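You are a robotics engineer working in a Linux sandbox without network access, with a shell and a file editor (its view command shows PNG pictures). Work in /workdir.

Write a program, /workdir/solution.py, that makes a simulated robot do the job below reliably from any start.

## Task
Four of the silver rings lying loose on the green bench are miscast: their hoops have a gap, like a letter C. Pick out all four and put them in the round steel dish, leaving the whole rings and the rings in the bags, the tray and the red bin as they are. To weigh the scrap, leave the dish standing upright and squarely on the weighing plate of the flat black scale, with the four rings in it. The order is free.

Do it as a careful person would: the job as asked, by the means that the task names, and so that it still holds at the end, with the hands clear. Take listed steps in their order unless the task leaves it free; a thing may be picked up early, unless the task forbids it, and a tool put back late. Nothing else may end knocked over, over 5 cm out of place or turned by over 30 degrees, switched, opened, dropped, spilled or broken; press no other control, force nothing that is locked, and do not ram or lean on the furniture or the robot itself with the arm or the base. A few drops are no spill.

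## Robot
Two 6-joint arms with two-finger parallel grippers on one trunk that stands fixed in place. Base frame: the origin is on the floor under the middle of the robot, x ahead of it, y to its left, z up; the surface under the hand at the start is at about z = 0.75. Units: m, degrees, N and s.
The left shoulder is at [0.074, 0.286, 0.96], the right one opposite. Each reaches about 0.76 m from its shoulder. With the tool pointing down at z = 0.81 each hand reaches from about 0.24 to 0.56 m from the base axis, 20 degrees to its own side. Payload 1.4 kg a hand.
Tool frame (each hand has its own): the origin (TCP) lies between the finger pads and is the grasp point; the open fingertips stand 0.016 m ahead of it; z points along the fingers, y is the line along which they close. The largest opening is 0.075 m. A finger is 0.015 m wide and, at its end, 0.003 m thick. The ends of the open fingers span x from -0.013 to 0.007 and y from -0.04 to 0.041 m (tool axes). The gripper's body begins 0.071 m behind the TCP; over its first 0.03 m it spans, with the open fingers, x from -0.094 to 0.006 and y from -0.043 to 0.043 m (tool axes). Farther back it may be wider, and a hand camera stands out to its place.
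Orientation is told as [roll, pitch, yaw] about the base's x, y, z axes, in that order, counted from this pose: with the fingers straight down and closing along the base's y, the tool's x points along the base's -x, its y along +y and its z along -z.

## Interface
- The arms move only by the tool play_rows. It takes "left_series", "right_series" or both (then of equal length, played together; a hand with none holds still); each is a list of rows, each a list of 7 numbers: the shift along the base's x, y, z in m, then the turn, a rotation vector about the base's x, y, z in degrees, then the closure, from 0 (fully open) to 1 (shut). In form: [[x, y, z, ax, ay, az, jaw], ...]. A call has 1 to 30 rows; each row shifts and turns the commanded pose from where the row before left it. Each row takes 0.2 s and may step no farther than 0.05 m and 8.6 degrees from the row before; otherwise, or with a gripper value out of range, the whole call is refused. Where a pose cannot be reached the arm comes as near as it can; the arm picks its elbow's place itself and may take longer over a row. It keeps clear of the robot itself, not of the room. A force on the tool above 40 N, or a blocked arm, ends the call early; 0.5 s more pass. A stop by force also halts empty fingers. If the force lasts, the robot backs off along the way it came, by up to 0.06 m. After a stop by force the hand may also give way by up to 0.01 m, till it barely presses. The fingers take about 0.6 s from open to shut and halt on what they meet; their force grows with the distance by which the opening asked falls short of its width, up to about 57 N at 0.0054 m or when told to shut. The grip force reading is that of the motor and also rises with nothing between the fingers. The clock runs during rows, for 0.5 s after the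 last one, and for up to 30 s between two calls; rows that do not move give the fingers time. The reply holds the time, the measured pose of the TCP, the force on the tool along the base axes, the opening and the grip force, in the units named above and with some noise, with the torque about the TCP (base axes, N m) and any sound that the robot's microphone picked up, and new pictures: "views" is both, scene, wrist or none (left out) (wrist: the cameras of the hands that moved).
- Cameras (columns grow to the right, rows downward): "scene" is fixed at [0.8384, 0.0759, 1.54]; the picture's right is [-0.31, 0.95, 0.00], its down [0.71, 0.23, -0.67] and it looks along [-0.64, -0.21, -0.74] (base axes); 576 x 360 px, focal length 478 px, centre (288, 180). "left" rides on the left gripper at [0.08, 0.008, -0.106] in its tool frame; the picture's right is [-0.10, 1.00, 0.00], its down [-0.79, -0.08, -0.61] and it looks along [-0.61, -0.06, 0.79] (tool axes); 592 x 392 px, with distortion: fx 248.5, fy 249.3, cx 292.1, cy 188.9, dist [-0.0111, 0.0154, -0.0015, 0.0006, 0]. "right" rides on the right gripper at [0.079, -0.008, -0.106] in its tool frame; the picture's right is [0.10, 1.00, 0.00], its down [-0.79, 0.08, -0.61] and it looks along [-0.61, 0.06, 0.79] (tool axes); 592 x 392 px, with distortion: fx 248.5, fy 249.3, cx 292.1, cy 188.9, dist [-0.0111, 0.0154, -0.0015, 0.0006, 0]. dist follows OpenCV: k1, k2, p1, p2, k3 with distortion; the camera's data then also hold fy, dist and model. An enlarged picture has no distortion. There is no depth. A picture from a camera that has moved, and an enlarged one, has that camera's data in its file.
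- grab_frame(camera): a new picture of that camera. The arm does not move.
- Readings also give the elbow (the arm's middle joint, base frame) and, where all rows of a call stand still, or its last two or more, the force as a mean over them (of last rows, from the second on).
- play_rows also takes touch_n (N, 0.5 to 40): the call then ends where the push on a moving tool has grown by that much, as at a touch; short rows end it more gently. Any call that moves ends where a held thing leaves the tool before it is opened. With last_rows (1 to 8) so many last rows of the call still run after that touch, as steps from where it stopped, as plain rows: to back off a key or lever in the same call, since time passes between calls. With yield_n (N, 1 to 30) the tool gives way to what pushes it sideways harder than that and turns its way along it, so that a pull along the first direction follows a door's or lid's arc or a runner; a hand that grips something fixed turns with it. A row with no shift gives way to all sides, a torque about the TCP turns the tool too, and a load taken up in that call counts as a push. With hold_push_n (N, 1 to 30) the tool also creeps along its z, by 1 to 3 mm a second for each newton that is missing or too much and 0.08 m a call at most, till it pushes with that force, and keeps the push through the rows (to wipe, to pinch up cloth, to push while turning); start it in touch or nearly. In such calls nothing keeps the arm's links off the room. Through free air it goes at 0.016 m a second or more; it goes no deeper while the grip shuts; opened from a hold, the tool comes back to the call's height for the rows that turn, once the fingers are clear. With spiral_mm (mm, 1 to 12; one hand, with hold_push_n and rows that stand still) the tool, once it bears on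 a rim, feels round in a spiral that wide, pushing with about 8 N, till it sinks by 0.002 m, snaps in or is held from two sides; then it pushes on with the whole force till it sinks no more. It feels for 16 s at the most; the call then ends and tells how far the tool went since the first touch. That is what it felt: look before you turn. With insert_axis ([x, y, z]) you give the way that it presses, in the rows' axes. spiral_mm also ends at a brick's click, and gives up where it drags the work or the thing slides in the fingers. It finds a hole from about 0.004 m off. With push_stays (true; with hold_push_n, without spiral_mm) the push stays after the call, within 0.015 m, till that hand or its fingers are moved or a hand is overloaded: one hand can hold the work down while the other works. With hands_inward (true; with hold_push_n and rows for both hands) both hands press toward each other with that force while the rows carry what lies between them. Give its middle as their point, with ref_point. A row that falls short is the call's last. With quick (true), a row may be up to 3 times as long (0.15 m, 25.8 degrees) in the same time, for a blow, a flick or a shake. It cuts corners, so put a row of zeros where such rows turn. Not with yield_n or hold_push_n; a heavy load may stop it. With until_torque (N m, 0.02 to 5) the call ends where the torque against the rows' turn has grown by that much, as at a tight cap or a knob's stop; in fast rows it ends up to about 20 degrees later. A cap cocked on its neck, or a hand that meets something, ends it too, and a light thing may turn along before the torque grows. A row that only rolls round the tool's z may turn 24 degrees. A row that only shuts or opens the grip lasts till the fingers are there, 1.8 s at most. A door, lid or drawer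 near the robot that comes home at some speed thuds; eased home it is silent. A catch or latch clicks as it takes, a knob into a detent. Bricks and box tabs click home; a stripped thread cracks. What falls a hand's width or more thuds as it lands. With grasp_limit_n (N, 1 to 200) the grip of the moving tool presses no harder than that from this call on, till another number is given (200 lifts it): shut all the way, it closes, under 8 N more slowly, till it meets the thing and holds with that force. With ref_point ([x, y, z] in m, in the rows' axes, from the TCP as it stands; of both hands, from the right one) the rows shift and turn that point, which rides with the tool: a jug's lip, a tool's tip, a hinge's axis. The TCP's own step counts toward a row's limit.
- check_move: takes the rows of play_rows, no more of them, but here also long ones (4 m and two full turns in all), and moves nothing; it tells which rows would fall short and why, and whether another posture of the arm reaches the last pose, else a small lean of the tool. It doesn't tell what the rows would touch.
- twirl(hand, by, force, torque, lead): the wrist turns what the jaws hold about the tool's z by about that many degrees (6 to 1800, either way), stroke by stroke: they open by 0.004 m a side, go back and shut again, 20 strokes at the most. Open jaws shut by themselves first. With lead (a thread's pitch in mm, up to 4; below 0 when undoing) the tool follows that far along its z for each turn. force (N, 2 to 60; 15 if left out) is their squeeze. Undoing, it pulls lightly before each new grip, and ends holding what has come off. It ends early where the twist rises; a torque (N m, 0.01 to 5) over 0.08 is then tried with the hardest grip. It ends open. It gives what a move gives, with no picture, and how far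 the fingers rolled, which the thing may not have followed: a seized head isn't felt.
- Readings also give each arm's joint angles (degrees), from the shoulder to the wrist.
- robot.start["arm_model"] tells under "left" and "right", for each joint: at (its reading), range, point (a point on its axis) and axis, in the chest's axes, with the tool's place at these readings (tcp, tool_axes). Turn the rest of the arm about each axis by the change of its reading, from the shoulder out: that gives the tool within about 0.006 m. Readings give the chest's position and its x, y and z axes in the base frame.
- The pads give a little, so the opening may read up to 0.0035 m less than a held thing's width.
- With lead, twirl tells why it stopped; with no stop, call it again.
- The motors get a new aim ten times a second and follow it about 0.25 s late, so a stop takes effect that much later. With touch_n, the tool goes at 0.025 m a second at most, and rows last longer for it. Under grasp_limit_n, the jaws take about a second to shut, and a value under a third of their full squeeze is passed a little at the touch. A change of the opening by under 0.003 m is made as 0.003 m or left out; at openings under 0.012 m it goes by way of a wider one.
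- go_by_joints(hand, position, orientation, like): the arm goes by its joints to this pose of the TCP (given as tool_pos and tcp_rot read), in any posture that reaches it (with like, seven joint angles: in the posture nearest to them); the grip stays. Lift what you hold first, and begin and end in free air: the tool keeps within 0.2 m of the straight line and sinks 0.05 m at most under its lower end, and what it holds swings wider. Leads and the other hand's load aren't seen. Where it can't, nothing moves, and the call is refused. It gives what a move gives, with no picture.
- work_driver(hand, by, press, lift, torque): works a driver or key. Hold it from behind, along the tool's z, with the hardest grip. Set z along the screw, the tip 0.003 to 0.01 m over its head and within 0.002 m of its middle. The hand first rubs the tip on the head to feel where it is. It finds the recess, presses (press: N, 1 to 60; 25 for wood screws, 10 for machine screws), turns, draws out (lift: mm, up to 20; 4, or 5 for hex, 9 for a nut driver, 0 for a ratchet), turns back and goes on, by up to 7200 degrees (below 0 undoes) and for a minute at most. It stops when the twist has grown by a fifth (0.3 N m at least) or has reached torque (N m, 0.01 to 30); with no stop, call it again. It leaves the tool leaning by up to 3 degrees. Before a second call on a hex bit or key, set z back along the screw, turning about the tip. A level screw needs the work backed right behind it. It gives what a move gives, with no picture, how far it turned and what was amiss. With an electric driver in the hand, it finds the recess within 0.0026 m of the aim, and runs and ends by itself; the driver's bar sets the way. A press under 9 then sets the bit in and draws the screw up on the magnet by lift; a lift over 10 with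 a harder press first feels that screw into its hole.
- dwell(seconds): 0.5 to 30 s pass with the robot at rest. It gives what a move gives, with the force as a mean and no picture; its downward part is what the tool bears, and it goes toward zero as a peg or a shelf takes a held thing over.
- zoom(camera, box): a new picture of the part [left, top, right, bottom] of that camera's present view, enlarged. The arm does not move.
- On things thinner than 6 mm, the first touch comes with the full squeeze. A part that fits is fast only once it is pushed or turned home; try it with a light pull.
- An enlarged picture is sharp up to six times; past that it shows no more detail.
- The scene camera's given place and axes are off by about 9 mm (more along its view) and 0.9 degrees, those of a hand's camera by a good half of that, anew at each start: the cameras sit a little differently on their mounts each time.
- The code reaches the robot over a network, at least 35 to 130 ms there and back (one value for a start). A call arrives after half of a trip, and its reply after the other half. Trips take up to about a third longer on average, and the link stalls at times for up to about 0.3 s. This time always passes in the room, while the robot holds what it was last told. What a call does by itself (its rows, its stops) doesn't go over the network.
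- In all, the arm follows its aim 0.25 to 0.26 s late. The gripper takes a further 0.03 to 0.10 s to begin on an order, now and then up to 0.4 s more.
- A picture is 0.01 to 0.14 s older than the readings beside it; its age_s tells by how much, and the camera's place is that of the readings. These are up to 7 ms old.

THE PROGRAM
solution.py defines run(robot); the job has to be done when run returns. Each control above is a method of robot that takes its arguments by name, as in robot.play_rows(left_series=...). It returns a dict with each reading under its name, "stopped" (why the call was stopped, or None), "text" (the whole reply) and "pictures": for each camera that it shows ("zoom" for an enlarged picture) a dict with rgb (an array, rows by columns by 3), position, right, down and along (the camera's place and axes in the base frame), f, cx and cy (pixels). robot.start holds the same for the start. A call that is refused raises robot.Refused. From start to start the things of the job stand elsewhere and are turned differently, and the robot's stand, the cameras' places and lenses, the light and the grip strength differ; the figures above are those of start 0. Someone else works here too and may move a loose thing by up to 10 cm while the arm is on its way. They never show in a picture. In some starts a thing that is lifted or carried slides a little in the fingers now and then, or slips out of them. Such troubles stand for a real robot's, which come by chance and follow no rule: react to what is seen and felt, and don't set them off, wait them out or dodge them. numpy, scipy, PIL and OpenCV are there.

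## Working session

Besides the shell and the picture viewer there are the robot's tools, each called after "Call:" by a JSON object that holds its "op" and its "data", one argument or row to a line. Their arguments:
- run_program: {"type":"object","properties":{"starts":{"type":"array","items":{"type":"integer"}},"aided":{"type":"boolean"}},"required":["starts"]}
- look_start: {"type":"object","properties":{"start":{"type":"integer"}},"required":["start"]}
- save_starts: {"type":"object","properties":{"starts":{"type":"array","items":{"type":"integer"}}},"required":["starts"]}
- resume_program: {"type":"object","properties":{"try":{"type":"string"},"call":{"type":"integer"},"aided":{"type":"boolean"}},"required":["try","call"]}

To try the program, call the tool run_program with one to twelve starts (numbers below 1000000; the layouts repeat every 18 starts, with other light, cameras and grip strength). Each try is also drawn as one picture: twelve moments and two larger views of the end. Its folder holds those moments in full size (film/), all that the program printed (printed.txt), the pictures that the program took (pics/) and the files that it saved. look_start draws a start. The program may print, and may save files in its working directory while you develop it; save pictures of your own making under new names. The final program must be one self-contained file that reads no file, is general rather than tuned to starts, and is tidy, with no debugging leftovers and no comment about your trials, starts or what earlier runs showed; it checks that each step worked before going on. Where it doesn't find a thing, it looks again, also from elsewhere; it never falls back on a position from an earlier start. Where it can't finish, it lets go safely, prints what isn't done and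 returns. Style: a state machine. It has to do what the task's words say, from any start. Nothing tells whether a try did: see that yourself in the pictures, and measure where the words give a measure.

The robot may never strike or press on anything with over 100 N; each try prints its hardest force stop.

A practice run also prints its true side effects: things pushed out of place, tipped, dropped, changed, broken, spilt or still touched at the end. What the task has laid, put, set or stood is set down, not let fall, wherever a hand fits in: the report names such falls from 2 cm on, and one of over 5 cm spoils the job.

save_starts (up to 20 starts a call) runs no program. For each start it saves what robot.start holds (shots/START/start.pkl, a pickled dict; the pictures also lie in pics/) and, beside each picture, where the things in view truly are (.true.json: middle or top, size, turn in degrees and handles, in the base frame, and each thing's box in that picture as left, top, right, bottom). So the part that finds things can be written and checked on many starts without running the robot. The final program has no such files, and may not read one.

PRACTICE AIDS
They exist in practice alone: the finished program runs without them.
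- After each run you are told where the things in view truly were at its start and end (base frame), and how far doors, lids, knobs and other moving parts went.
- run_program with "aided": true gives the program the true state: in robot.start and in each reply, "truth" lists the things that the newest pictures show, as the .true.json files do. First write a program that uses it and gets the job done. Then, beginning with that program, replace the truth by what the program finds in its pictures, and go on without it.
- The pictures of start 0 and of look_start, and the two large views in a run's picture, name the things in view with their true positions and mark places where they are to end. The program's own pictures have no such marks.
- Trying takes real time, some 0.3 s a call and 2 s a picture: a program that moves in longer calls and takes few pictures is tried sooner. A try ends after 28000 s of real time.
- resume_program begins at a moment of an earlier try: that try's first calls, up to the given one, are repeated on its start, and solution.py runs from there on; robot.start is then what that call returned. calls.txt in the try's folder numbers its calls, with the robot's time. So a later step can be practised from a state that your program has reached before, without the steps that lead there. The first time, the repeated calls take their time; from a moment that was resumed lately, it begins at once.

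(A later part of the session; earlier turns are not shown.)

```bash
cd /workdir; sed -n 820,1222p solution.py
```

```text
def crowding(poses, opening, *things):
    """A cost for coming down to each pose with little room for the gripper."""
    own = np.concatenate([gripper_points(opening) - [0, 0, back] for back in np.linspace(0, 0.045, 4)])
    gaps = room(np.array([carry_points(pose, own) for pose in poses]), *things)
    return 12 * np.maximum(1 - gaps / 0.015, 0) ** 2 + BARRED * (gaps < 0.002)


def screening(hand, poses, point, *things):
    """A cost for each pose from which the trunk or a thing is in the way of a look at a point."""
    lines = np.array([np.linspace(point, (pose @ hand.mount)[:3, 3], 40)[1:] for pose in poses])
    return 14 * np.maximum(1 - room(lines, *things) / 0.02, 0) ** 2


def cheapest(hand, poses, costs, rise=0.0):
    """The reachable pose of least cost, with that cost; strained joints and long ways count too."""
    joints, short = hand.solve(poses)
    if rise:
        short = np.maximum(short, hand.solve([raised(pose, rise) for pose in poses])[1])
    strain = np.maximum(1 - np.minimum(joints - hand.low, hand.high - joints) / 8, 0) ** 2
    costs = costs + 2 * strain.sum(1) + (abs(joints - hand.joints).max(1) / 200) ** 2 + BARRED * (short > 5e-4)
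    if costs.min() >= BARRED:
        raise OutOfReach("no free pose is in reach")
    return poses[costs.argmin()], costs.min()


def plan_look(hand, point, span, dish, scale, roll=None):
    """A pose that has the hand's camera above a point, at the distance `span`."""
    out = bearing(point[:2] - hand.shoulder)
    poses, costs = [], []
    for twist in range(-100, 101, 20):
        for lean, toward in [(0, 0), (10, out), (20, out), (30, out), (12, 180), (24, 180)]:
            axes = attitude(out + twist, lean, toward)
            sight = axes @ turn([0, -15, 0])[:, 2]
            poses.append(frame(axes, point - span * sight - axes @ hand.mount[:3, 3]))
            costs.append((np.degrees(np.arccos(-sight[2])) / 15) ** 2 + (0 if roll is None else abs(twist - roll) / 30))
    aside = [thing if thing.beside(point[:2]) > 0 else None for thing in (dish, scale)]
    return cheapest(hand, poses, costs + crowding(poses, FULL_OPENING) + screening(hand, poses, point, *aside))[0]


def plan_pinch(hand, ring, opening, dish, scale, others):
    """A pose with the fingertips on the bench on both sides of a ring, best across its gap's axis."""
    choices = np.array([(twist, lean) for twist in range(0, 360, 10) for lean in (-25, -17, -9, 0, 9, 17, 25, 30)])
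    poses = [standing(attitude(ring.yaw + twist, lean, ring.yaw + twist), ring.xy, BENCH_Z, opening)
             for twist, lean in choices]
    hovering = [raised(pose, HOVER) for pose in poses]
    costs = ((wrap(choices[:, 0], 180) / 22) ** 2 + (choices[:, 1] / 15) ** 2
             + crowding(poses, opening, dish, scale, others)
             + screening(hand, hovering, level(ring.xy, BENCH_Z + Ring.MIDDLE), dish) / 4)
    return cheapest(hand, poses, costs, dish.place[2] + CLEARANCE - BENCH_Z)[0]


def plan_lay(hand, opening, dish, others):
    """A pose with the fingertips just above a free place of the dish's floor."""
    out = bearing(dish.xy - hand.shoulder)
    floor = dish.place[2] - dish.DEPTH
    choices = [(0.028 * heading(way), twist, lean)
               for way in range(0, 360, 30) for twist in range(-90, 91, 30) for lean in (0, 10, 20, 28, 35, 42)]
    poses = [standing(attitude(out + twist, lean, out), dish.xy + place, floor + 0.003, opening)
             for place, twist, lean in choices]
    costs = [(lean / 20) ** 2 * (1 + abs(twist) / 90)
             + 15 * max([1 - distance(place, other) / 0.038 for other in others] + [0])
             for place, twist, lean in choices]
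    return cheapest(hand, poses, costs + crowding(poses, opening, dish), dish.DEPTH + CLEARANCE)[0]


def plan_shift(hand, dish, scale):
    """Poses with the dish's wall between the fingers: where it stands, and on the weighing plate."""
    def best_grip(top, side, rise):
        out = bearing(hand.shoulder - top[:2, 3])
        poses, costs = [], []
        for way in range(-90, 91, 10):
            axes = attitude(out + way + side * 90, dish.FLARE, out + way + 180)
            rim = level((dish.RIM - 0.001) * heading(out + way), 0.0)
            poses.append(top @ frame(axes, rim - axes @ [-0.005, 0, TIP - 0.019]))
            costs.append((way / 60) ** 2)
        return cheapest(hand, poses, costs + crowding(poses, RIM_OPENING, None, scale), rise)

    plans, weighing = [], frame(np.eye(3), scale.pan + [0, 0, dish.HEIGHT])
    for side in (-1, 1):
        try:
            plans.append((best_grip(dish.pose, side, 0.035), best_grip(weighing, side, 0.02)))
        except OutOfReach:
            continue
    if not plans:
        raise OutOfReach("the dish cannot be taken to the scale")
    pick, put = min(plans, key=lambda plan: plan[0][1] + plan[1][1])
    return pick[0], put[0]


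# ---------------------------------------------------------------- the job

class Job:
    """A state machine: each state is a method that returns the next one.
    The dish goes onto the scale while it is empty, so that nothing can spill from it."""

    RINGS = 4
    MOST_TROUBLES, MOST_SEARCHES, MOST_SHIFTS = 14, 3, 6
    CENTRED, STILL_CENTRED = 0.0045, 0.007      # for the empty dish, and with rings in it
    ROLLS = (None, None, 60, -60)               # the side from which a ring is inspected, search by search
    # The right hand's posts, mirrored for the left: position, then yaw, lean and the lean's bearing.
    PARK = ([0.24, -0.36, 0.99], (0, 0, 0))
    SURVEY = (([0.27, -0.19, 0.93], (0, 14, 180)), ([0.26, 0.02, 0.91], (0, 20, 140)),
              ([0.27, -0.02, 0.88], (80, 0, 0)), ([0.36, -0.16, 0.87], (100, 15, 200)),
              ([0.39, 0.04, 0.95], (5, 17, 45)), ([0.41, -0.15, 0.95], (-20, 0, 0)))

    def __init__(self, robot):
        self.robot = robot
        self.hand, self.idle = Hand(robot, "right"), Hand(robot, "left")
        self.calibration, self.dish, self.scale = None, Dish(), Scale()
        self.spots, self.passed = [], []        # places on the bench: to be inspected, and inspected
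        self.taken = []                         # where on the bench rings were taken
        self.laid, self.seen = [], []           # where in the dish rings were laid, and where they are seen
        self.way = []                           # the poses through which a held thing has come
        self.ring = self.grasp = self.target = None
        self.centred, self.allowance = False, np.zeros(3)
        self.searches = self.shifts = self.troubles = 0

    def run(self):
        state = self.map_bench
        while state:
            try:
                state = state()
            except Exception as trouble:
                print(f"{state.__name__}: {trouble}")
                self.troubles += 1
                if self.troubles > self.MOST_TROUBLES:
                    state = self.finish
                else:
                    state = self.change_hands if isinstance(trouble, OutOfReach) else self.recover

    @property
    def gathered(self):
        return min(len(self.taken), len(self.seen))

    # ------------------------------------------------------------ looking

    def post(self, hand, position, angles):
        side = 1 if hand.name == "right" else -1
        return frame(attitude(*np.multiply(angles, [side, 1, side])), np.multiply(position, [1, side, 1]))

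    def scene(self):
        view = View(self.robot.grab_frame(camera="scene")["pictures"]["scene"])
        if self.calibration:
            view.pose = self.calibration.scene.pose
        return view

    def calibrate(self, view, joints, reaches):
        pairs = self.calibration.locate(self.hand.place(view, joints), reaches)
        if pairs:
            self.calibration.add(self.hand, joints, view, pairs)
            self.calibration.refit()
        self.hand.place(view, joints)
        return bool(pairs)

    def look(self):
        view = self.hand.picture()
        self.calibrate(view, self.hand.joints, (8,))
        self.note_spots(view)
        return view

    def look_at(self, point, span, roll=None):
        self.hand.travel(plan_look(self.hand, point, span, self.dish, self.scale, roll))
        return self.look()

    def note_spots(self, view):
        for spot in ring_spots(view):
            if (all(distance(spot, known) > 0.02 for known in self.spots + self.passed)
                    and min(self.dish.beside(spot), self.scale.beside(spot)) > 0):
                self.spots.append(spot)

    def forget(self, spot):
        self.spots = [other for other in self.spots if distance(other, spot) > 0.02]

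    def enlarge(self, view, xy):
        return self.hand.close_up(view, level(xy, BENCH_Z + Ring.MIDDLE), 0.03)

    def may_have_slipped_to(self, xy):
        """Whether a ring that was taken is missing from the dish, and this place is near the way to it."""
        end = self.dish.xy
        detours = [distance(start, xy) + distance(xy, end) - distance(start, end) for start in self.taken]
        return len(self.taken) > len(self.seen) and min(detours) < 0.1

    def track(self, thing, *views, free=None):
        """Makes sure that the dish or the scale is still about where it was, and returns its level shift."""
        before = thing.place[:3].copy()
        if thing.refine(views, free).support < 0.25 or distance(before, thing.place[:3]) > 0.02:
            raise Trouble(f"the {type(thing).__name__.lower()} is not where it was")
        thing.place[2] = before[2]
        return thing.place[:3] - before

    # ------------------------------------------------------------ holding

    def take(self, force):
        self.hand.set_jaws(0.0, grasp_limit_n=force)
        self.check_hold()
        self.way = [self.grasp]

    def check_hold(self):
        if self.hand.is_empty():
            raise Trouble("nothing is in the fingers")

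    def bring(self, goal, pace, tolerance=None):
        """Takes what the hand holds to a pose."""
        self.hand.move(goal, pace=pace, rest=2)
        self.check_hold()
        if tolerance:
            self.hand.settle(goal, tolerance)
        self.way.append(goal)

    def let_go(self):
        """Takes back what has not got to its place, opens the fingers a little and draws back."""
        hand, way, self.way = self.hand, self.way, []
        if way and not hand.is_empty():
            hand.move(*way[::-1], pace=0.01, rest=2)
        hand.load = 0.0
        if hand.closure == 1:
            hand.set_jaws(hand.width + 0.012)
        hand.rise()

    # ------------------------------------------------------------ states: taking stock

    def map_bench(self):
        for hand in (self.idle, self.hand):
            hand.travel(self.post(hand, *self.PARK))
        self.calibration = self.calibration or Calibration(self.scene())
        return self.survey

    def survey(self):
        """Looks over the bench, each time from somewhat other places."""
        hand, shots = self.hand, []
        offset = 0.03 * (self.searches > 0) * level(heading(120 * self.searches + 90), 0.3)
        self.searches += 1
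        poses = np.array([self.post(hand, position + offset, angles) for position, angles in self.SURVEY])
        for pose in poses[hand.solve(poses)[1] < 0.01]:
            hand.travel(pose)
            shots.append((hand.picture(), hand.joints))
        hand.measure_tips([view for view, _ in shots])
        missed = [shot for shot in shots if not self.calibrate(*shot, (30, 6))]
        missed = [shot for shot in missed if not self.calibrate(*shot, (30, 6))]
        if len(missed) > len(shots) - 3:
            raise Trouble("the bench's pattern is not recognised")
        hand.travel(self.post(hand, *self.PARK))
        views = [hand.place(*shot) for shot in shots] + [self.scene()]
        if min(self.dish.find(views).support, self.scale.find(views).support) < Outline.FOUND:
            raise Trouble("the dish or the scale is not found")
        self.spots, self.passed = [], []
        for view in views:
            self.note_spots(view)
        return self.size_up

    def size_up(self):
        """Looks at the scale and sees whether the dish stands on the middle of its plate."""
        dish, scale, self.centred = self.dish, self.scale, False
        view = self.look_at(scale.place[:3], 0.39)
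        self.track(scale, view)
        if distance(dish.xy, scale.pan[:2]) < 0.03:
            self.track(dish, view)
        tolerance = self.STILL_CENTRED if self.taken or self.shifts > 2 else self.CENTRED
        self.centred = distance(dish.place[:3], scale.pan + [0, 0, dish.HEIGHT]) < tolerance
        return self.count if self.centred or self.shifts >= self.MOST_SHIFTS else self.grip_dish

    def count(self):
        """Counts the rings in the dish; the bench is searched while some are missing."""
        dish = self.dish
        view = self.look_at(dish.place[:3], 0.3)
        self.track(dish, view)
        self.seen = dish.contents(self.hand.close_up(view, dish.place[:3] - [0, 0, 0.02], 0.075))
        if self.gathered >= self.RINGS:
            return self.finish
        if self.spots:
            return self.inspect
        return self.survey if self.searches < self.MOST_SEARCHES else self.finish

    # ------------------------------------------------------------ states: the dish

    def grip_dish(self):
        """Takes the dish by its wall. If it was set down a little off, the next aim allows for that."""
        hand, miss = self.hand, level(self.dish.xy - self.scale.pan[:2], 0.0)
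        if np.linalg.norm(miss) < 0.015:
            self.allowance -= 0.7 * np.clip(miss, -0.005, 0.005)
        self.grasp, self.target = plan_shift(hand, self.dish, self.scale)
        hand.travel(raised(self.grasp, 0.035), RIM_OPENING)
        correction = self.track(self.dish, self.look(), free=[0, 1, 2])
        self.grasp, self.target = shifted(self.grasp, correction), shifted(self.target, correction + self.allowance)
        for height, tolerance in ((0.025, 0.003), (0.0, 0.0015)):
            hand.move(raised(self.grasp, height), pace=0.012)
            hand.settle(raised(self.grasp, height), tolerance)
        self.take(200)
        return self.shift_dish

    def shift_dish(self):
        hand, dish = self.hand, self.dish
        self.shifts += 1
        grip = np.linalg.inv(dish.pose) @ self.grasp
        hand.load, hand.load_point = dish.WEIGHT, carry_points(np.linalg.inv(grip), np.array([0, 0, -dish.DEPTH]))
        self.bring(shifted(grip, level(dish.xy, self.scale.pan[2] + dish.HEIGHT + 0.02)), 0.008, 0.003)
        self.bring(shifted(self.target, [0, 0, 0.02]), 0.015, 0.003)
        return self.set_down

    def set_down(self):
        self.bring(self.target, 0.005)
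        self.hand.load, self.way = 0.0, []
        self.hand.move(self.target, pace=0.005, rest=2)
        self.let_go()
        self.dish.place = np.r_[self.scale.pan + [0, 0, Dish.HEIGHT], 0, 0, 0]
        return self.size_up

    # ------------------------------------------------------------ states: a ring

    def inspect(self):
        """Looks closely at the nearest thing that may be a ring."""
        if not self.spots:
            return self.size_up
        spot = min(self.spots, key=lambda xy: xy[0])
        try:
            view = self.look_at(level(spot, BENCH_Z + Ring.MIDDLE), 0.22, self.ROLLS[self.searches % len(self.ROLLS)])
        except OutOfReach:
            self.forget(spot)
            self.passed.append(spot)
            return self.inspect
        self.forget(spot)
        spot = min(ring_spots(view) + [spot], key=lambda xy: distance(xy, spot) or 0.02)
        view = self.enlarge(view, spot)
        self.ring = Ring(view, spot)
        if self.ring.found and self.ring.is_open():
            return self.approach
        self.ring = StandingRing(view, spot)
        if self.ring.found and self.may_have_slipped_to(spot):
            return self.approach
        self.passed.append(spot)
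        return self.inspect

    def approach(self):
        """Makes sure that this hand reaches both dish and ring, then hovers and sees that the ring is still there."""
        hand, ring = self.hand, self.ring
        opening = 2 * ring.radius + 0.018
        self.forget(ring.xy)
        plan_lay(hand, opening, self.dish, self.laid + self.seen)
        self.grasp = plan_pinch(hand, ring, opening, self.dish, self.scale, self.spots + self.passed)
        hand.travel(raised(self.grasp, HOVER), opening)
        self.ring = type(ring)(self.enlarge(self.look(), ring.xy), ring.xy, ring)
        self.forget(ring.xy)
        if not self.ring.found:
            return self.inspect
        self.grasp = shifted(self.grasp, level(self.ring.xy - ring.xy, 0.0))
        return self.pinch

    def pinch(self):
        hand = self.hand
        for height, tolerance in ((0.018, 0.0025), (0.003, 0.0015)):
            goal = raised(self.grasp, height)
            hand.move(goal, pace=0.01)
            hand.settle(goal, tolerance)
        hand.touch_down(goal)
        self.taken.append(self.ring.xy)
        self.take(20)
        return self.carry

    def carry(self):
        """Brings the ring over the dish, a little higher than the rim, and makes sure where the dish is."""
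        hand, dish = self.hand, self.dish
        self.bring(raised(self.grasp, dish.place[2] + CLEARANCE - BENCH_Z), 0.015, 0.004)
        self.target = plan_lay(hand, hand.width + 0.012, dish, self.laid + self.seen)
        self.bring(raised(self.target, dish.DEPTH + CLEARANCE), 0.025)
        self.target = shifted(self.target, self.track(dish, self.look(), self.scene()))
        return self.lay

    def lay(self):
        self.bring(raised(self.target, 0.012), 0.012, 0.003)
        self.bring(self.target, 0.008)
        self.way, self.searches = [], 0
        self.laid.append(carry_points(self.target, np.array([0, 0, TIP]))[:2] - self.dish.xy)
        self.let_go()
        return self.size_up if len(self.taken) >= self.RINGS else self.count

    # ------------------------------------------------------------ states: trouble and the end

    def recover(self):
        self.let_go()
        return self.survey if self.calibration else self.map_bench

    def change_hands(self):
        self.let_go()
        self.hand, self.idle = self.idle, self.hand
        self.searches = 0
        return self.map_bench

    def finish(self):
        for step in (self.let_go, lambda: self.hand.travel(self.post(self.hand, *self.PARK))):
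            try:
                step()
            except Exception as trouble:
                print(f"finish: {trouble}")
        if self.gathered < self.RINGS:
            print(f"Not done: only {self.gathered} of the {self.RINGS} miscast rings are seen in the dish.")
        if not self.centred:
            print("Not done: the dish does not stand squarely on the weighing plate.")


def run(robot):
    Job(robot).run()
```

Call:
{"op": "run_program", "data": {
  "starts": [500,501,502,503,504,505,506,507,508,509,510,511],
  "aided": false
}}

```text
start 500: the program ran to its end; ended at 328 s after 142 calls; force stops 0; side effects: none; picture: runs/025_start500/film.png
truly, at the start (base frame, m): miscast open ring middle [0.401, 0.017, 0.754], turned 6.0 degrees; steel weighing dish middle [0.592, -0.081, 0.771], turned 3.0 degrees; miscast open ring middle [0.301, 0.032, 0.754], turned 57.0 degrees; miscast open ring middle [0.389, -0.12, 0.754], turned 179.0 degrees; miscast open ring middle [0.377, -0.027, 0.754], turned -13.0 degrees; bench scale pan top [0.512, 0.13, 0.768], turned 90.0 degrees; slim ring middle [0.44, -0.249, 0.752], turned 90.0 degrees; bench scale middle [0.53, 0.13, 0.759], turned 90.0 degrees; bench scale tare button middle [0.616, 0.185, 0.769], slid to -0.0 (shut 0.0, open 0.002)
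truly, at the end (base frame, m): miscast open ring middle [0.509, 0.158, 0.786], turned 20.0 degrees; steel weighing dish middle [0.512, 0.13, 0.789], turned 28.0 degrees; miscast open ring middle [0.5, 0.103, 0.786], turned 71.0 degrees; miscast open ring middle [0.543, 0.133, 0.786], turned -138.0 degrees; miscast open ring middle [0.485, 0.141, 0.786], turned 49.0 degrees; bench scale pan top [0.512, 0.13, 0.768], turned 90.0 degrees; slim ring middle [0.44, -0.249, 0.752], turned 90.0 degrees; inspection lamp cord middle [0.4, 0.546, 0.754]; ring sizing stick middle [0.54, 0.53, 0.851], turned 90.0 degrees; faceted band ring middle [0.598, 0.309, 0.757], turned -83.0 degrees; faceted band ring middle [0.601, 0.371, 0.753], turned 24.0 degrees; faceted band ring middle [0.608, 0.358, 0.761], turned 4.0 degrees; bench scale middle [0.53, 0.13, 0.759], turned 90.0 degrees; faceted band ring middle [0.607, 0.34, 0.759], turned -65.0 degrees; faceted band ring middle [0.604, 0.34, 0.753], turned -109.0 degrees; domed ring middle [0.288, -0.724, 0.758], turned 90.0 degrees
truly, parts that move: bench scale tare button slides from 0 (shut) to 2 (open) mm: -0 at the start, -0 to -0 on the way, -0 at the end; lower lamp arm turns from -25 (shut) to 15 (open) degrees: -0 at the start, -0 to -0 on the way, -0 at the end; upper lamp arm turns from -35 (shut) to 25 (open) degrees: -0 at the start, -0 to -0 on the way, -0 at the end

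start 501: the program ran to its end; ended at 516 s after 215 calls; force stops 0; side effects: miscast open ring was let fall 5 cm into its place; picture: runs/025_start501/film.png
truly, at the start (base frame, m): miscast open ring middle [0.394, -0.152, 0.754], turned -34.0 degrees; steel weighing dish middle [0.528, -0.163, 0.771], turned -88.0 degrees; miscast open ring middle [0.301, -0.1, 0.754], turned -137.0 degrees; miscast open ring middle [0.373, 0.103, 0.754], turned 28.0 degrees; miscast open ring middle [0.288, -0.062, 0.754], turned -64.0 degrees; bench scale pan top [0.512, 0.13, 0.768], turned 90.0 degrees; bench scale middle [0.53, 0.13, 0.759], turned 90.0 degrees; domed ring middle [0.288, -0.724, 0.758], turned 90.0 degrees; domed ring middle [0.247, -0.748, 0.758], turned -133.0 degrees; small signet ring middle [0.382, -0.724, 0.757], turned 90.0 degrees; slim ring middle [0.44, -0.249, 0.752], turned 90.0 degrees; ribbed ring middle [0.29, -0.806, 0.758], turned 4.0 degrees; faceted band ring middle [0.435, -0.748, 0.757], turned -133.0 degrees; bench scale tare button middle [0.616, 0.185, 0.769], slid to -0.0 (shut 0.0, open 0.002); faceted band ring middle [0.476, -0.725, 0.757], turned 90.0 degrees; sorting tray middle [0.36, -0.81, 0.767], turned -180.0 degrees
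truly, at the end (base frame, m): miscast open ring middle [0.53, 0.142, 0.786], turned 29.0 degrees; steel weighing dish middle [0.508, 0.13, 0.789], turned -65.0 degrees; miscast open ring middle [0.496, 0.153, 0.786], turned -137.0 degrees; miscast open ring middle [0.485, 0.103, 0.786], turned -53.0 degrees; miscast open ring middle [0.512, 0.107, 0.786], turned -155.0 degrees; bench scale pan top [0.512, 0.13, 0.768], turned 90.0 degrees; inspection lamp plug middle [0.287, 0.57, 0.812], turned 90.0 degrees; slim ring middle [0.44, -0.249, 0.752], turned 90.0 degrees; inspection lamp cord middle [0.4, 0.545, 0.754]; ring sizing stick middle [0.54, 0.53, 0.851], turned 90.0 degrees; lower lamp arm middle [0.315, 0.753, 0.973], turned to -0.0 degrees (shut -25.0, open 15.0); domed ring middle [0.288, -0.724, 0.758], turned 90.0 degrees; slim ring middle [0.606, -0.411, 0.752], turned 112.0 degrees; faceted band ring middle [0.599, 0.309, 0.757], turned -83.0 degrees; small signet ring middle [0.608, -0.453, 0.753], turned 109.0 degrees; faceted band ring middle [0.601, 0.371, 0.753], turned 24.0 degrees
truly, parts that move: bench scale tare button slides from 0 (shut) to 2 (open) mm: -0 at the start, -0 to -0 on the way, -0 at the end; lower lamp arm turns from -25 (shut) to 15 (open) degrees: -0 at the start, -0 to -0 on the way, -0 at the end; upper lamp arm turns from -35 (shut) to 25 (open) degrees: -0 at the start, -0 to -0 on the way, -0 at the end; lamp swivel turns from -120 (shut) to 150 (open) degrees: -0 at the start, -0 to -0 on the way, -0 at the end
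pinch: the arm does not get to its place
carry: the arm stopped: stopped in row 6 (right hand): the held thing left the tool; the commanded pose is now the measured one

start 502: the program ran to its end; ended at 337 s after 147 calls; force stops 0; side effects: none; picture: runs/025_start502/film.png
truly, at the start (base frame, m): miscast open ring middle [0.389, -0.016, 0.754], turned -98.0 degrees; steel weighing dish middle [0.53, -0.063, 0.771], turned 155.0 degrees; miscast open ring middle [0.208, 0.051, 0.754], turned -16.0 degrees; miscast open ring middle [0.319, -0.039, 0.754], turned 145.0 degrees; miscast open ring middle [0.325, 0.096, 0.754], turned -4.0 degrees; bench scale pan top [0.462, 0.18, 0.768], turned 90.0 degrees; bench scale middle [0.48, 0.18, 0.759], turned 90.0 degrees; slim ring middle [0.39, -0.199, 0.752], turned 90.0 degrees; bench scale tare button middle [0.566, 0.235, 0.769], slid to -0.0 (shut 0.0, open 0.002); faceted band ring middle [0.564, 0.311, 0.759], turned -20.0 degrees; faceted band ring middle [0.549, 0.359, 0.757], turned -83.0 degrees; faceted band ring middle [0.557, 0.352, 0.756], turned -31.0 degrees; faceted band ring middle [0.571, 0.347, 0.767], turned -58.0 degrees; faceted band ring middle [0.573, 0.341, 0.763], turned 12.0 degrees; faceted band ring middle [0.582, 0.33, 0.759], turned -42.0 degrees; faceted band ring middle [0.573, 0.355, 0.767], turned 132.0 degrees
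truly, at the end (base frame, m): miscast open ring middle [0.462, 0.207, 0.786], turned -132.0 degrees; steel weighing dish middle [0.464, 0.179, 0.789], turned -178.0 degrees; miscast open ring middle [0.455, 0.181, 0.791], turned 164.0 degrees; miscast open ring middle [0.494, 0.181, 0.786], turned -135.0 degrees; miscast open ring middle [0.494, 0.152, 0.79], turned 71.0 degrees; bench scale pan top [0.462, 0.18, 0.768], turned 90.0 degrees; slim ring middle [0.39, -0.199, 0.752], turned 90.0 degrees; inspection lamp cord middle [0.35, 0.595, 0.754]; bench scale middle [0.48, 0.18, 0.759], turned 90.0 degrees; domed ring middle [0.238, -0.674, 0.758], turned 90.0 degrees; faceted band ring middle [0.549, 0.359, 0.757], turned -83.0 degrees; ring sizing stick middle [0.49, 0.58, 0.851], turned 90.0 degrees; slim ring middle [0.556, -0.361, 0.752], turned 112.0 degrees; faceted band ring middle [0.557, 0.39, 0.759], turned -65.0 degrees; small signet ring middle [0.558, -0.403, 0.753], turned 109.0 degrees; faceted band ring middle [0.555, 0.39, 0.753], turned -109.0 degrees
truly, parts that move: bench scale tare button slides from 0 (shut) to 2 (open) mm: -0 at the start, -0 to -0 on the way, -0 at the end

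start 503: the program ran to its end; ended at 332 s after 152 calls; force stops 0; side effects: none; picture: runs/025_start503/film.png
truly, at the start (base frame, m): miscast open ring middle [0.235, -0.11, 0.754], turned 169.0 degrees; steel weighing dish middle [0.526, -0.166, 0.771], turned 58.0 degrees; miscast open ring middle [0.383, -0.083, 0.754], turned -156.0 degrees; miscast open ring middle [0.301, 0.007, 0.754], turned 77.0 degrees; miscast open ring middle [0.323, -0.075, 0.754], turned 65.0 degrees; bench scale pan top [0.462, 0.13, 0.768], turned 90.0 degrees; slim ring middle [0.39, -0.249, 0.752], turned 90.0 degrees; bench scale middle [0.48, 0.13, 0.759], turned 90.0 degrees; small signet ring middle [0.568, -0.383, 0.755], turned -38.0 degrees; slim ring middle [0.556, -0.411, 0.752], turned 112.0 degrees; slim ring middle [0.586, -0.369, 0.756], turned -109.0 degrees; small signet ring middle [0.598, -0.365, 0.753], turned 124.0 degrees; small signet ring middle [0.597, -0.373, 0.762], turned -27.0 degrees; small signet ring middle [0.593, -0.391, 0.756], turned -161.0 degrees; small signet ring middle [0.584, -0.407, 0.763], turned -82.0 degrees; small signet ring middle [0.583, -0.412, 0.76], turned -111.0 degrees
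truly, at the end (base frame, m): miscast open ring middle [0.454, 0.108, 0.786], turned -132.0 degrees; steel weighing dish middle [0.462, 0.125, 0.789], turned 87.0 degrees; miscast open ring middle [0.477, 0.154, 0.786], turned -132.0 degrees; miscast open ring middle [0.436, 0.144, 0.786], turned 41.0 degrees; miscast open ring middle [0.49, 0.127, 0.786], turned 141.0 degrees; bench scale pan top [0.462, 0.13, 0.768], turned 90.0 degrees; inspection lamp plug middle [0.237, 0.57, 0.812], turned 90.0 degrees; slim ring middle [0.39, -0.249, 0.752], turned 90.0 degrees; inspection lamp cord middle [0.35, 0.545, 0.754]; ring sizing stick middle [0.49, 0.53, 0.851], turned 90.0 degrees; lower lamp arm middle [0.265, 0.753, 0.973], turned to -0.0 degrees (shut -25.0, open 15.0); slim ring middle [0.556, -0.411, 0.752], turned 112.0 degrees; faceted band ring middle [0.549, 0.309, 0.757], turned -83.0 degrees; faceted band ring middle [0.551, 0.371, 0.753], turned 24.0 degrees; faceted band ring middle [0.558, 0.357, 0.761], turned 4.0 degrees; faceted band ring middle [0.557, 0.34, 0.759], turned -65.0 degrees
truly, parts that move: lower lamp arm turns from -25 (shut) to 15 (open) degrees: -0 at the start, -0 to -0 on the way, -0 at the end; bench scale tare button slides from 0 (shut) to 2 (open) mm: -0 at the start, -0 to -0 on the way, -0 at the end; upper lamp arm turns from -35 (shut) to 25 (open) degrees: -0 at the start, -0 to -0 on the way, -0 at the end

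start 504: the program ran to its end; ended at 328 s after 148 calls; force stops 0; side effects: none; picture: runs/025_start504/film.png
truly, at the start (base frame, m): miscast open ring middle [0.192, -0.124, 0.754], turned 10.0 degrees; steel weighing dish middle [0.458, -0.232, 0.771], turned -57.0 degrees; miscast open ring middle [0.306, -0.158, 0.754], turned 73.0 degrees; miscast open ring middle [0.328, -0.062, 0.754], turned -152.0 degrees; miscast open ring middle [0.194, 0.093, 0.754], turned -27.0 degrees; bench scale pan top [0.412, 0.08, 0.768], turned 90.0 degrees; slim ring middle [0.34, -0.299, 0.752], turned 90.0 degrees; bench scale middle [0.43, 0.08, 0.759], turned 90.0 degrees; small signet ring middle [0.518, -0.433, 0.755], turned -38.0 degrees; slim ring middle [0.536, -0.419, 0.756], turned -109.0 degrees; bench scale tare button middle [0.516, 0.135, 0.769], slid to -0.0 (shut 0.0, open 0.002); slim ring middle [0.506, -0.461, 0.752], turned 112.0 degrees; small signet ring middle [0.548, -0.415, 0.753], turned 124.0 degrees; small signet ring middle [0.547, -0.423, 0.762], turned -27.0 degrees; small signet ring middle [0.543, -0.441, 0.756], turned -161.0 degrees; small signet ring middle [0.534, -0.457, 0.763], turned -82.0 degrees
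truly, at the end (base frame, m): miscast open ring middle [0.383, 0.064, 0.786], turned -44.0 degrees; steel weighing dish middle [0.41, 0.079, 0.789], turned -17.0 degrees; miscast open ring middle [0.409, 0.116, 0.786], turned 138.0 degrees; miscast open ring middle [0.452, 0.076, 0.786], turned 153.0 degrees; miscast open ring middle [0.421, 0.055, 0.786], turned 17.0 degrees; bench scale pan top [0.412, 0.08, 0.768], turned 90.0 degrees; slim ring middle [0.34, -0.299, 0.752], turned 90.0 degrees; inspection lamp cord middle [0.3, 0.495, 0.754]; ring sizing stick middle [0.44, 0.48, 0.851], turned 90.0 degrees; faceted band ring middle [0.501, 0.321, 0.753], turned 24.0 degrees; faceted band ring middle [0.508, 0.307, 0.761], turned 4.0 degrees; faceted band ring middle [0.507, 0.29, 0.759], turned -65.0 degrees; faceted band ring middle [0.515, 0.331, 0.759], turned -39.0 degrees; faceted band ring middle [0.505, 0.29, 0.753], turned -109.0 degrees; faceted band ring middle [0.499, 0.259, 0.757], turned -83.0 degrees; faceted band ring middle [0.517, 0.342, 0.753], turned 81.0 degrees
truly, parts that move: bench scale tare button slides from 0 (shut) to 2 (open) mm: -0 at the start, -0 to -0 on the way, -0 at the end; upper lamp arm turns from -35 (shut) to 25 (open) degrees: -0 at the start, -0 to -0 on the way, -0 at the end; lower lamp arm turns from -25 (shut) to 15 (open) degrees: -0 at the start, -0 to -0 on the way, -0 at the end

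start 505: the program ran to its end; ended at 449 s after 211 calls; force stops 0; side effects: none; picture: runs/025_start505/film.png
truly, at the start (base frame, m): miscast open ring middle [0.411, -0.054, 0.754], turned 14.0 degrees; steel weighing dish middle [0.576, -0.117, 0.771], turned -4.0 degrees; miscast open ring middle [0.355, 0.091, 0.754], turned -11.0 degrees; miscast open ring middle [0.388, -0.102, 0.754], turned 154.0 degrees; miscast open ring middle [0.23, 0.073, 0.754], turned 76.0 degrees; bench scale pan top [0.512, 0.13, 0.768], turned 90.0 degrees; slim ring middle [0.44, -0.249, 0.752], turned 90.0 degrees; bench scale middle [0.53, 0.13, 0.759], turned 90.0 degrees; bench scale tare button middle [0.616, 0.185, 0.769], slid to -0.0 (shut 0.0, open 0.002); faceted band ring middle [0.614, 0.261, 0.759], turned -20.0 degrees; faceted band ring middle [0.599, 0.309, 0.757], turned -83.0 degrees; faceted band ring middle [0.607, 0.302, 0.756], turned -31.0 degrees; faceted band ring middle [0.621, 0.297, 0.767], turned -58.0 degrees; faceted band ring middle [0.623, 0.291, 0.763], turned 12.0 degrees; faceted band ring middle [0.623, 0.305, 0.767], turned 132.0 degrees; faceted band ring middle [0.632, 0.28, 0.759], turned -42.0 degrees
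truly, at the end (base frame, m): miscast open ring middle [0.487, 0.142, 0.786], turned 13.0 degrees; steel weighing dish middle [0.512, 0.131, 0.789], turned 15.0 degrees; miscast open ring middle [0.53, 0.101, 0.786], turned 42.0 degrees; miscast open ring middle [0.516, 0.159, 0.786], turned -139.0 degrees; miscast open ring middle [0.49, 0.113, 0.786], turned 47.0 degrees; bench scale pan top [0.512, 0.13, 0.768], turned 90.0 degrees; inspection lamp plug middle [0.287, 0.57, 0.812], turned 90.0 degrees; slim ring middle [0.44, -0.249, 0.752], turned 90.0 degrees; inspection lamp cord middle [0.4, 0.545, 0.754]; lower lamp arm middle [0.315, 0.753, 0.973], turned to -0.0 degrees (shut -25.0, open 15.0); ring sizing stick middle [0.54, 0.53, 0.851], turned 90.0 degrees; domed ring middle [0.288, -0.724, 0.758], turned 90.0 degrees; faceted band ring middle [0.599, 0.309, 0.757], turned -83.0 degrees; faceted band ring middle [0.601, 0.371, 0.753], turned 24.0 degrees; lamp swivel middle [0.34, 0.74, 0.797], turned to -0.0 degrees (shut -120.0, open 150.0); faceted band ring middle [0.608, 0.357, 0.761], turned 4.0 degrees
truly, parts that move: bench scale tare button slides from 0 (shut) to 2 (open) mm: -0 at the start, -0 to -0 on the way, -0 at the end; lower lamp arm turns from -25 (shut) to 15 (open) degrees: -0 at the start, -0 to -0 on the way, -0 at the end; lamp swivel turns from -120 (shut) to 150 (open) degrees: -0 at the start, -0 to -0 on the way, -0 at the end; upper lamp arm turns from -35 (shut) to 25 (open) degrees: -0 at the start, -0 to -0 on the way, -0 at the end
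grip_dish: the dish is not where it was

start 506: the program ran to its end; ended at 323 s after 143 calls; force stops 0; side effects: none; picture: runs/025_start506/film.png
truly, at the start (base frame, m): miscast open ring middle [0.365, -0.176, 0.754], turned -20.0 degrees; steel weighing dish middle [0.528, -0.175, 0.771], turned -94.0 degrees; miscast open ring middle [0.379, 0.001, 0.754], turned 177.0 degrees; miscast open ring middle [0.41, -0.089, 0.754], turned -177.0 degrees; miscast open ring middle [0.263, 0.124, 0.754], turned -44.0 degrees; bench scale pan top [0.462, 0.13, 0.768], turned 90.0 degrees; slim ring middle [0.39, -0.249, 0.752], turned 90.0 degrees; bench scale middle [0.48, 0.13, 0.759], turned 90.0 degrees; small signet ring middle [0.568, -0.383, 0.755], turned -38.0 degrees; slim ring middle [0.586, -0.369, 0.756], turned -109.0 degrees; slim ring middle [0.556, -0.411, 0.752], turned 112.0 degrees; small signet ring middle [0.598, -0.365, 0.753], turned 124.0 degrees; small signet ring middle [0.597, -0.373, 0.762], turned -27.0 degrees; bench scale tare button middle [0.566, 0.185, 0.769], slid to -0.0 (shut 0.0, open 0.002); small signet ring middle [0.593, -0.391, 0.756], turned -161.0 degrees; small signet ring middle [0.608, -0.373, 0.756], turned 107.0 degrees
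truly, at the end (base frame, m): miscast open ring middle [0.453, 0.154, 0.786], turned -44.0 degrees; steel weighing dish middle [0.462, 0.126, 0.789], turned -63.0 degrees; miscast open ring middle [0.492, 0.128, 0.786], turned -118.0 degrees; miscast open ring middle [0.438, 0.13, 0.786], turned 166.0 degrees; miscast open ring middle [0.453, 0.106, 0.786], turned -93.0 degrees; bench scale pan top [0.462, 0.13, 0.768], turned 90.0 degrees; slim ring middle [0.39, -0.249, 0.752], turned 90.0 degrees; inspection lamp cord middle [0.35, 0.545, 0.754]; ring sizing stick middle [0.49, 0.53, 0.851], turned 90.0 degrees; faceted band ring middle [0.549, 0.309, 0.757], turned -83.0 degrees; faceted band ring middle [0.551, 0.371, 0.753], turned 24.0 degrees; faceted band ring middle [0.558, 0.357, 0.761], turned 4.0 degrees; faceted band ring middle [0.557, 0.34, 0.759], turned -65.0 degrees; faceted band ring middle [0.555, 0.34, 0.753], turned -109.0 degrees; slim ring middle [0.556, -0.411, 0.752], turned 112.0 degrees; faceted band ring middle [0.565, 0.381, 0.759], turned -39.0 degrees
truly, parts that move: bench scale tare button slides from 0 (shut) to 2 (open) mm: -0 at the start, -0 to -0 on the way, -0 at the end; upper lamp arm turns from -35 (shut) to 25 (open) degrees: -0 at the start, -0 to -0 on the way, -0 at the end; lower lamp arm turns from -25 (shut) to 15 (open) degrees: -0 at the start, -0 to -0 on the way, -0 at the end

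start 507: the program ran to its end; ended at 314 s after 146 calls; force stops 0; side effects: none; picture: runs/025_start507/film.png
truly, at the start (base frame, m): miscast open ring middle [0.316, -0.164, 0.754], turned 126.0 degrees; steel weighing dish middle [0.469, -0.205, 0.771], turned 150.0 degrees; miscast open ring middle [0.216, -0.045, 0.754], turned 92.0 degrees; miscast open ring middle [0.286, 0.108, 0.754], turned -84.0 degrees; miscast open ring middle [0.198, 0.006, 0.754], turned 108.0 degrees; bench scale pan top [0.412, 0.13, 0.768], turned 90.0 degrees; slim ring middle [0.34, -0.249, 0.752], turned 90.0 degrees; bench scale middle [0.43, 0.13, 0.759], turned 90.0 degrees; bench scale tare button middle [0.516, 0.185, 0.769], slid to -0.0 (shut 0.0, open 0.002); faceted band ring middle [0.514, 0.261, 0.759], turned -20.0 degrees; small signet ring middle [0.518, -0.383, 0.755], turned -38.0 degrees; slim ring middle [0.536, -0.369, 0.756], turned -109.0 degrees; faceted band ring middle [0.499, 0.309, 0.757], turned -83.0 degrees; faceted band ring middle [0.521, 0.297, 0.767], turned -58.0 degrees; faceted band ring middle [0.523, 0.291, 0.763], turned 12.0 degrees; faceted band ring middle [0.507, 0.302, 0.756], turned -31.0 degrees
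truly, at the end (base frame, m): miscast open ring middle [0.397, 0.156, 0.786], turned 159.0 degrees; steel weighing dish middle [0.408, 0.13, 0.789], turned -170.0 degrees; miscast open ring middle [0.422, 0.111, 0.786], turned 153.0 degrees; miscast open ring middle [0.425, 0.164, 0.786], turned -82.0 degrees; miscast open ring middle [0.388, 0.126, 0.786], turned 116.0 degrees; bench scale pan top [0.412, 0.13, 0.768], turned 90.0 degrees; slim ring middle [0.34, -0.249, 0.752], turned 90.0 degrees; inspection lamp cord middle [0.3, 0.545, 0.754]; ring sizing stick middle [0.44, 0.53, 0.851], turned 90.0 degrees; faceted band ring middle [0.499, 0.309, 0.757], turned -83.0 degrees; faceted band ring middle [0.508, 0.357, 0.761], turned 4.0 degrees; faceted band ring middle [0.501, 0.371, 0.753], turned 24.0 degrees; faceted band ring middle [0.507, 0.34, 0.759], turned -65.0 degrees; faceted band ring middle [0.505, 0.34, 0.753], turned -109.0 degrees; faceted band ring middle [0.507, 0.302, 0.756], turned -31.0 degrees; faceted band ring middle [0.515, 0.381, 0.759], turned -39.0 degrees
truly, parts that move: bench scale tare button slides from 0 (shut) to 2 (open) mm: -0 at the start, -0 to -0 on the way, -0 at the end

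start 508: the program ran to its end; ended at 340 s after 144 calls; force stops 0; side effects: none; picture: runs/025_start508/film.png
truly, at the start (base frame, m): miscast open ring middle [0.321, -0.037, 0.754], turned 151.0 degrees; steel weighing dish middle [0.465, -0.114, 0.771], turned -160.0 degrees; miscast open ring middle [0.254, -0.217, 0.754], turned 153.0 degrees; miscast open ring middle [0.307, -0.104, 0.754], turned -180.0 degrees; miscast open ring middle [0.205, 0.139, 0.754], turned 129.0 degrees; bench scale pan top [0.412, 0.08, 0.768], turned 90.0 degrees; bench scale middle [0.43, 0.08, 0.759], turned 90.0 degrees; bench scale tare button middle [0.516, 0.135, 0.769], slid to -0.0 (shut 0.0, open 0.002); faceted band ring middle [0.514, 0.211, 0.759], turned -20.0 degrees; faceted band ring middle [0.499, 0.259, 0.757], turned -83.0 degrees; faceted band ring middle [0.521, 0.247, 0.767], turned -58.0 degrees; faceted band ring middle [0.507, 0.252, 0.756], turned -31.0 degrees; faceted band ring middle [0.523, 0.241, 0.763], turned 12.0 degrees; faceted band ring middle [0.523, 0.255, 0.767], turned 132.0 degrees; faceted band ring middle [0.532, 0.23, 0.759], turned -42.0 degrees; faceted band ring middle [0.542, 0.241, 0.772], turned -120.0 degrees
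truly, at the end (base frame, m): miscast open ring middle [0.415, 0.054, 0.786], turned -152.0 degrees; steel weighing dish middle [0.412, 0.079, 0.789], turned -137.0 degrees; miscast open ring middle [0.436, 0.073, 0.786], turned -103.0 degrees; miscast open ring middle [0.407, 0.109, 0.786], turned -177.0 degrees; miscast open ring middle [0.389, 0.064, 0.786], turned 123.0 degrees; bench scale pan top [0.412, 0.08, 0.768], turned 90.0 degrees; inspection lamp plug middle [0.187, 0.52, 0.812], turned 90.0 degrees; slim ring middle [0.34, -0.299, 0.752], turned 90.0 degrees; inspection lamp cord middle [0.3, 0.495, 0.754]; ring sizing stick middle [0.44, 0.48, 0.851], turned 90.0 degrees; faceted band ring middle [0.501, 0.321, 0.753], turned 24.0 degrees; faceted band ring middle [0.508, 0.307, 0.761], turned 4.0 degrees; faceted band ring middle [0.507, 0.29, 0.759], turned -65.0 degrees; faceted band ring middle [0.515, 0.331, 0.759], turned -39.0 degrees; faceted band ring middle [0.505, 0.29, 0.753], turned -109.0 degrees; faceted band ring middle [0.499, 0.259, 0.757], turned -83.0 degrees
truly, parts that move: bench scale tare button slides from 0 (shut) to 2 (open) mm: -0 at the start, -0 to -0 on the way, -0 at the end; upper lamp arm turns from -35 (shut) to 25 (open) degrees: -0 at the start, -0 to -0 on the way, -0 at the end; lower lamp arm turns from -25 (shut) to 15 (open) degrees: -0 at the start, -0 to -0 on the way, -0 at the end

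start 509: the program ran to its end; ended at 334 s after 152 calls; force stops 0; side effects: none; picture: runs/025_start509/film.png
truly, at the start (base frame, m): miscast open ring middle [0.422, -0.219, 0.754], turned -60.0 degrees; steel weighing dish middle [0.513, -0.057, 0.771], turned 84.0 degrees; miscast open ring middle [0.274, -0.052, 0.754], turned -51.0 degrees; miscast open ring middle [0.298, 0.045, 0.754], turned 72.0 degrees; miscast open ring middle [0.176, 0.114, 0.754], turned -21.0 degrees; bench scale pan top [0.462, 0.13, 0.768], turned 90.0 degrees; bench scale middle [0.48, 0.13, 0.759], turned 90.0 degrees; slim ring middle [0.39, -0.249, 0.752], turned 90.0 degrees; bench scale tare button middle [0.566, 0.185, 0.769], slid to -0.0 (shut 0.0, open 0.002); faceted band ring middle [0.564, 0.261, 0.759], turned -20.0 degrees; faceted band ring middle [0.549, 0.309, 0.757], turned -83.0 degrees; faceted band ring middle [0.571, 0.297, 0.767], turned -58.0 degrees; faceted band ring middle [0.557, 0.302, 0.756], turned -31.0 degrees; faceted band ring middle [0.573, 0.291, 0.763], turned 12.0 degrees; faceted band ring middle [0.582, 0.28, 0.759], turned -42.0 degrees; faceted band ring middle [0.573, 0.305, 0.767], turned 132.0 degrees
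truly, at the end (base frame, m): miscast open ring middle [0.446, 0.15, 0.786], turned -50.0 degrees; steel weighing dish middle [0.46, 0.129, 0.789], turned 105.0 degrees; miscast open ring middle [0.485, 0.117, 0.786], turned 47.0 degrees; miscast open ring middle [0.464, 0.132, 0.786], turned 59.0 degrees; miscast open ring middle [0.436, 0.121, 0.786], turned -14.0 degrees; bench scale pan top [0.462, 0.13, 0.768], turned 90.0 degrees; inspection lamp plug middle [0.237, 0.57, 0.812], turned 90.0 degrees; slim ring middle [0.39, -0.249, 0.752], turned 90.0 degrees; inspection lamp cord middle [0.35, 0.545, 0.754]; ring sizing stick middle [0.49, 0.53, 0.851], turned 90.0 degrees; faceted band ring middle [0.549, 0.309, 0.757], turned -83.0 degrees; upper lamp arm middle [0.402, 0.681, 1.137], turned to -0.0 degrees (shut -35.0, open 25.0); faceted band ring middle [0.551, 0.371, 0.753], turned 24.0 degrees; faceted band ring middle [0.558, 0.357, 0.761], turned 4.0 degrees; faceted band ring middle [0.557, 0.34, 0.759], turned -65.0 degrees; faceted band ring middle [0.555, 0.34, 0.753], turned -109.0 degrees
truly, parts that move: bench scale tare button slides from 0 (shut) to 2 (open) mm: -0 at the start, -0 to -0 on the way, -0 at the end; upper lamp arm turns from -35 (shut) to 25 (open) degrees: -0 at the start, -0 to -0 on the way, -0 at the end

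start 510: the program ran to its end; ended at 315 s after 138 calls; force stops 0; side effects: none; picture: runs/025_start510/film.png
truly, at the start (base frame, m): miscast open ring middle [0.309, -0.054, 0.754], turned -111.0 degrees; steel weighing dish middle [0.459, -0.175, 0.771], turned -74.0 degrees; miscast open ring middle [0.271, -0.18, 0.754], turned 4.0 degrees; miscast open ring middle [0.268, 0.094, 0.754], turned 9.0 degrees; miscast open ring middle [0.266, 0.023, 0.754], turned 119.0 degrees; bench scale pan top [0.412, 0.13, 0.768], turned 90.0 degrees; slim ring middle [0.34, -0.249, 0.752], turned 90.0 degrees; bench scale middle [0.43, 0.13, 0.759], turned 90.0 degrees; small signet ring middle [0.518, -0.383, 0.755], turned -38.0 degrees; slim ring middle [0.536, -0.369, 0.756], turned -109.0 degrees; small signet ring middle [0.548, -0.365, 0.753], turned 124.0 degrees; bench scale tare button middle [0.516, 0.185, 0.769], slid to -0.0 (shut 0.0, open 0.002); small signet ring middle [0.547, -0.373, 0.762], turned -27.0 degrees; slim ring middle [0.506, -0.411, 0.752], turned 112.0 degrees; domed ring middle [0.573, -0.351, 0.758], turned 106.0 degrees; small signet ring middle [0.558, -0.373, 0.756], turned 107.0 degrees
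truly, at the end (base frame, m): miscast open ring middle [0.423, 0.156, 0.786], turned -129.0 degrees; steel weighing dish middle [0.409, 0.131, 0.789], turned -39.0 degrees; miscast open ring middle [0.428, 0.113, 0.786], turned 79.0 degrees; miscast open ring middle [0.384, 0.148, 0.786], turned -104.0 degrees; miscast open ring middle [0.398, 0.106, 0.786], turned 108.0 degrees; bench scale pan top [0.412, 0.13, 0.768], turned 90.0 degrees; slim ring middle [0.34, -0.249, 0.752], turned 90.0 degrees; inspection lamp cord middle [0.3, 0.545, 0.754]; ring sizing stick middle [0.44, 0.53, 0.851], turned 90.0 degrees; faceted band ring middle [0.499, 0.309, 0.757], turned -83.0 degrees; faceted band ring middle [0.508, 0.357, 0.761], turned 4.0 degrees; faceted band ring middle [0.501, 0.371, 0.753], turned 24.0 degrees; faceted band ring middle [0.507, 0.34, 0.759], turned -65.0 degrees; faceted band ring middle [0.505, 0.34, 0.753], turned -109.0 degrees; slim ring middle [0.506, -0.411, 0.752], turned 112.0 degrees; faceted band ring middle [0.515, 0.381, 0.759], turned -39.0 degrees
truly, parts that move: bench scale tare button slides from 0 (shut) to 2 (open) mm: -0 at the start, -0 to -0 on the way, -0 at the end

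start 511: the program ran to its end; ended at 369 s after 163 calls; force stops 0; side effects: none; picture: runs/025_start511/film.png
truly, at the start (base frame, m): miscast open ring middle [0.446, -0.125, 0.754], turned 126.0 degrees; steel weighing dish middle [0.558, -0.014, 0.771], turned -177.0 degrees; miscast open ring middle [0.45, -0.058, 0.754], turned 144.0 degrees; miscast open ring middle [0.44, 0.066, 0.754], turned -121.0 degrees; miscast open ring middle [0.235, 0.074, 0.754], turned 57.0 degrees; bench scale pan top [0.512, 0.18, 0.768], turned 90.0 degrees; slim ring middle [0.44, -0.199, 0.752], turned 90.0 degrees; bench scale middle [0.53, 0.18, 0.759], turned 90.0 degrees; slim ring middle [0.606, -0.361, 0.752], turned 112.0 degrees
truly, at the end (base frame, m): miscast open ring middle [0.508, 0.155, 0.786], turned 48.0 degrees; steel weighing dish middle [0.515, 0.178, 0.789], turned -149.0 degrees; miscast open ring middle [0.539, 0.202, 0.786], turned -40.0 degrees; miscast open ring middle [0.543, 0.165, 0.786], turned -124.0 degrees; miscast open ring middle [0.495, 0.198, 0.786], turned 21.0 degrees; bench scale pan top [0.512, 0.18, 0.768], turned 90.0 degrees; inspection lamp plug middle [0.287, 0.62, 0.812], turned 90.0 degrees; slim ring middle [0.44, -0.199, 0.752], turned 90.0 degrees; inspection lamp cord middle [0.4, 0.595, 0.754]; domed ring middle [0.288, -0.674, 0.758], turned 90.0 degrees; small signet ring middle [0.382, -0.674, 0.757], turned 90.0 degrees; domed ring middle [0.247, -0.698, 0.758], turned -133.0 degrees; bench scale middle [0.53, 0.18, 0.759], turned 90.0 degrees; ring sizing stick middle [0.54, 0.58, 0.851], turned 90.0 degrees; faceted band ring middle [0.599, 0.359, 0.757], turned -83.0 degrees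; slim ring middle [0.606, -0.361, 0.752], turned 112.0 degrees
truly, parts that move: bench scale tare button slides from 0 (shut) to 2 (open) mm: -0 at the start, -0 to -0 on the way, -0 at the end
```

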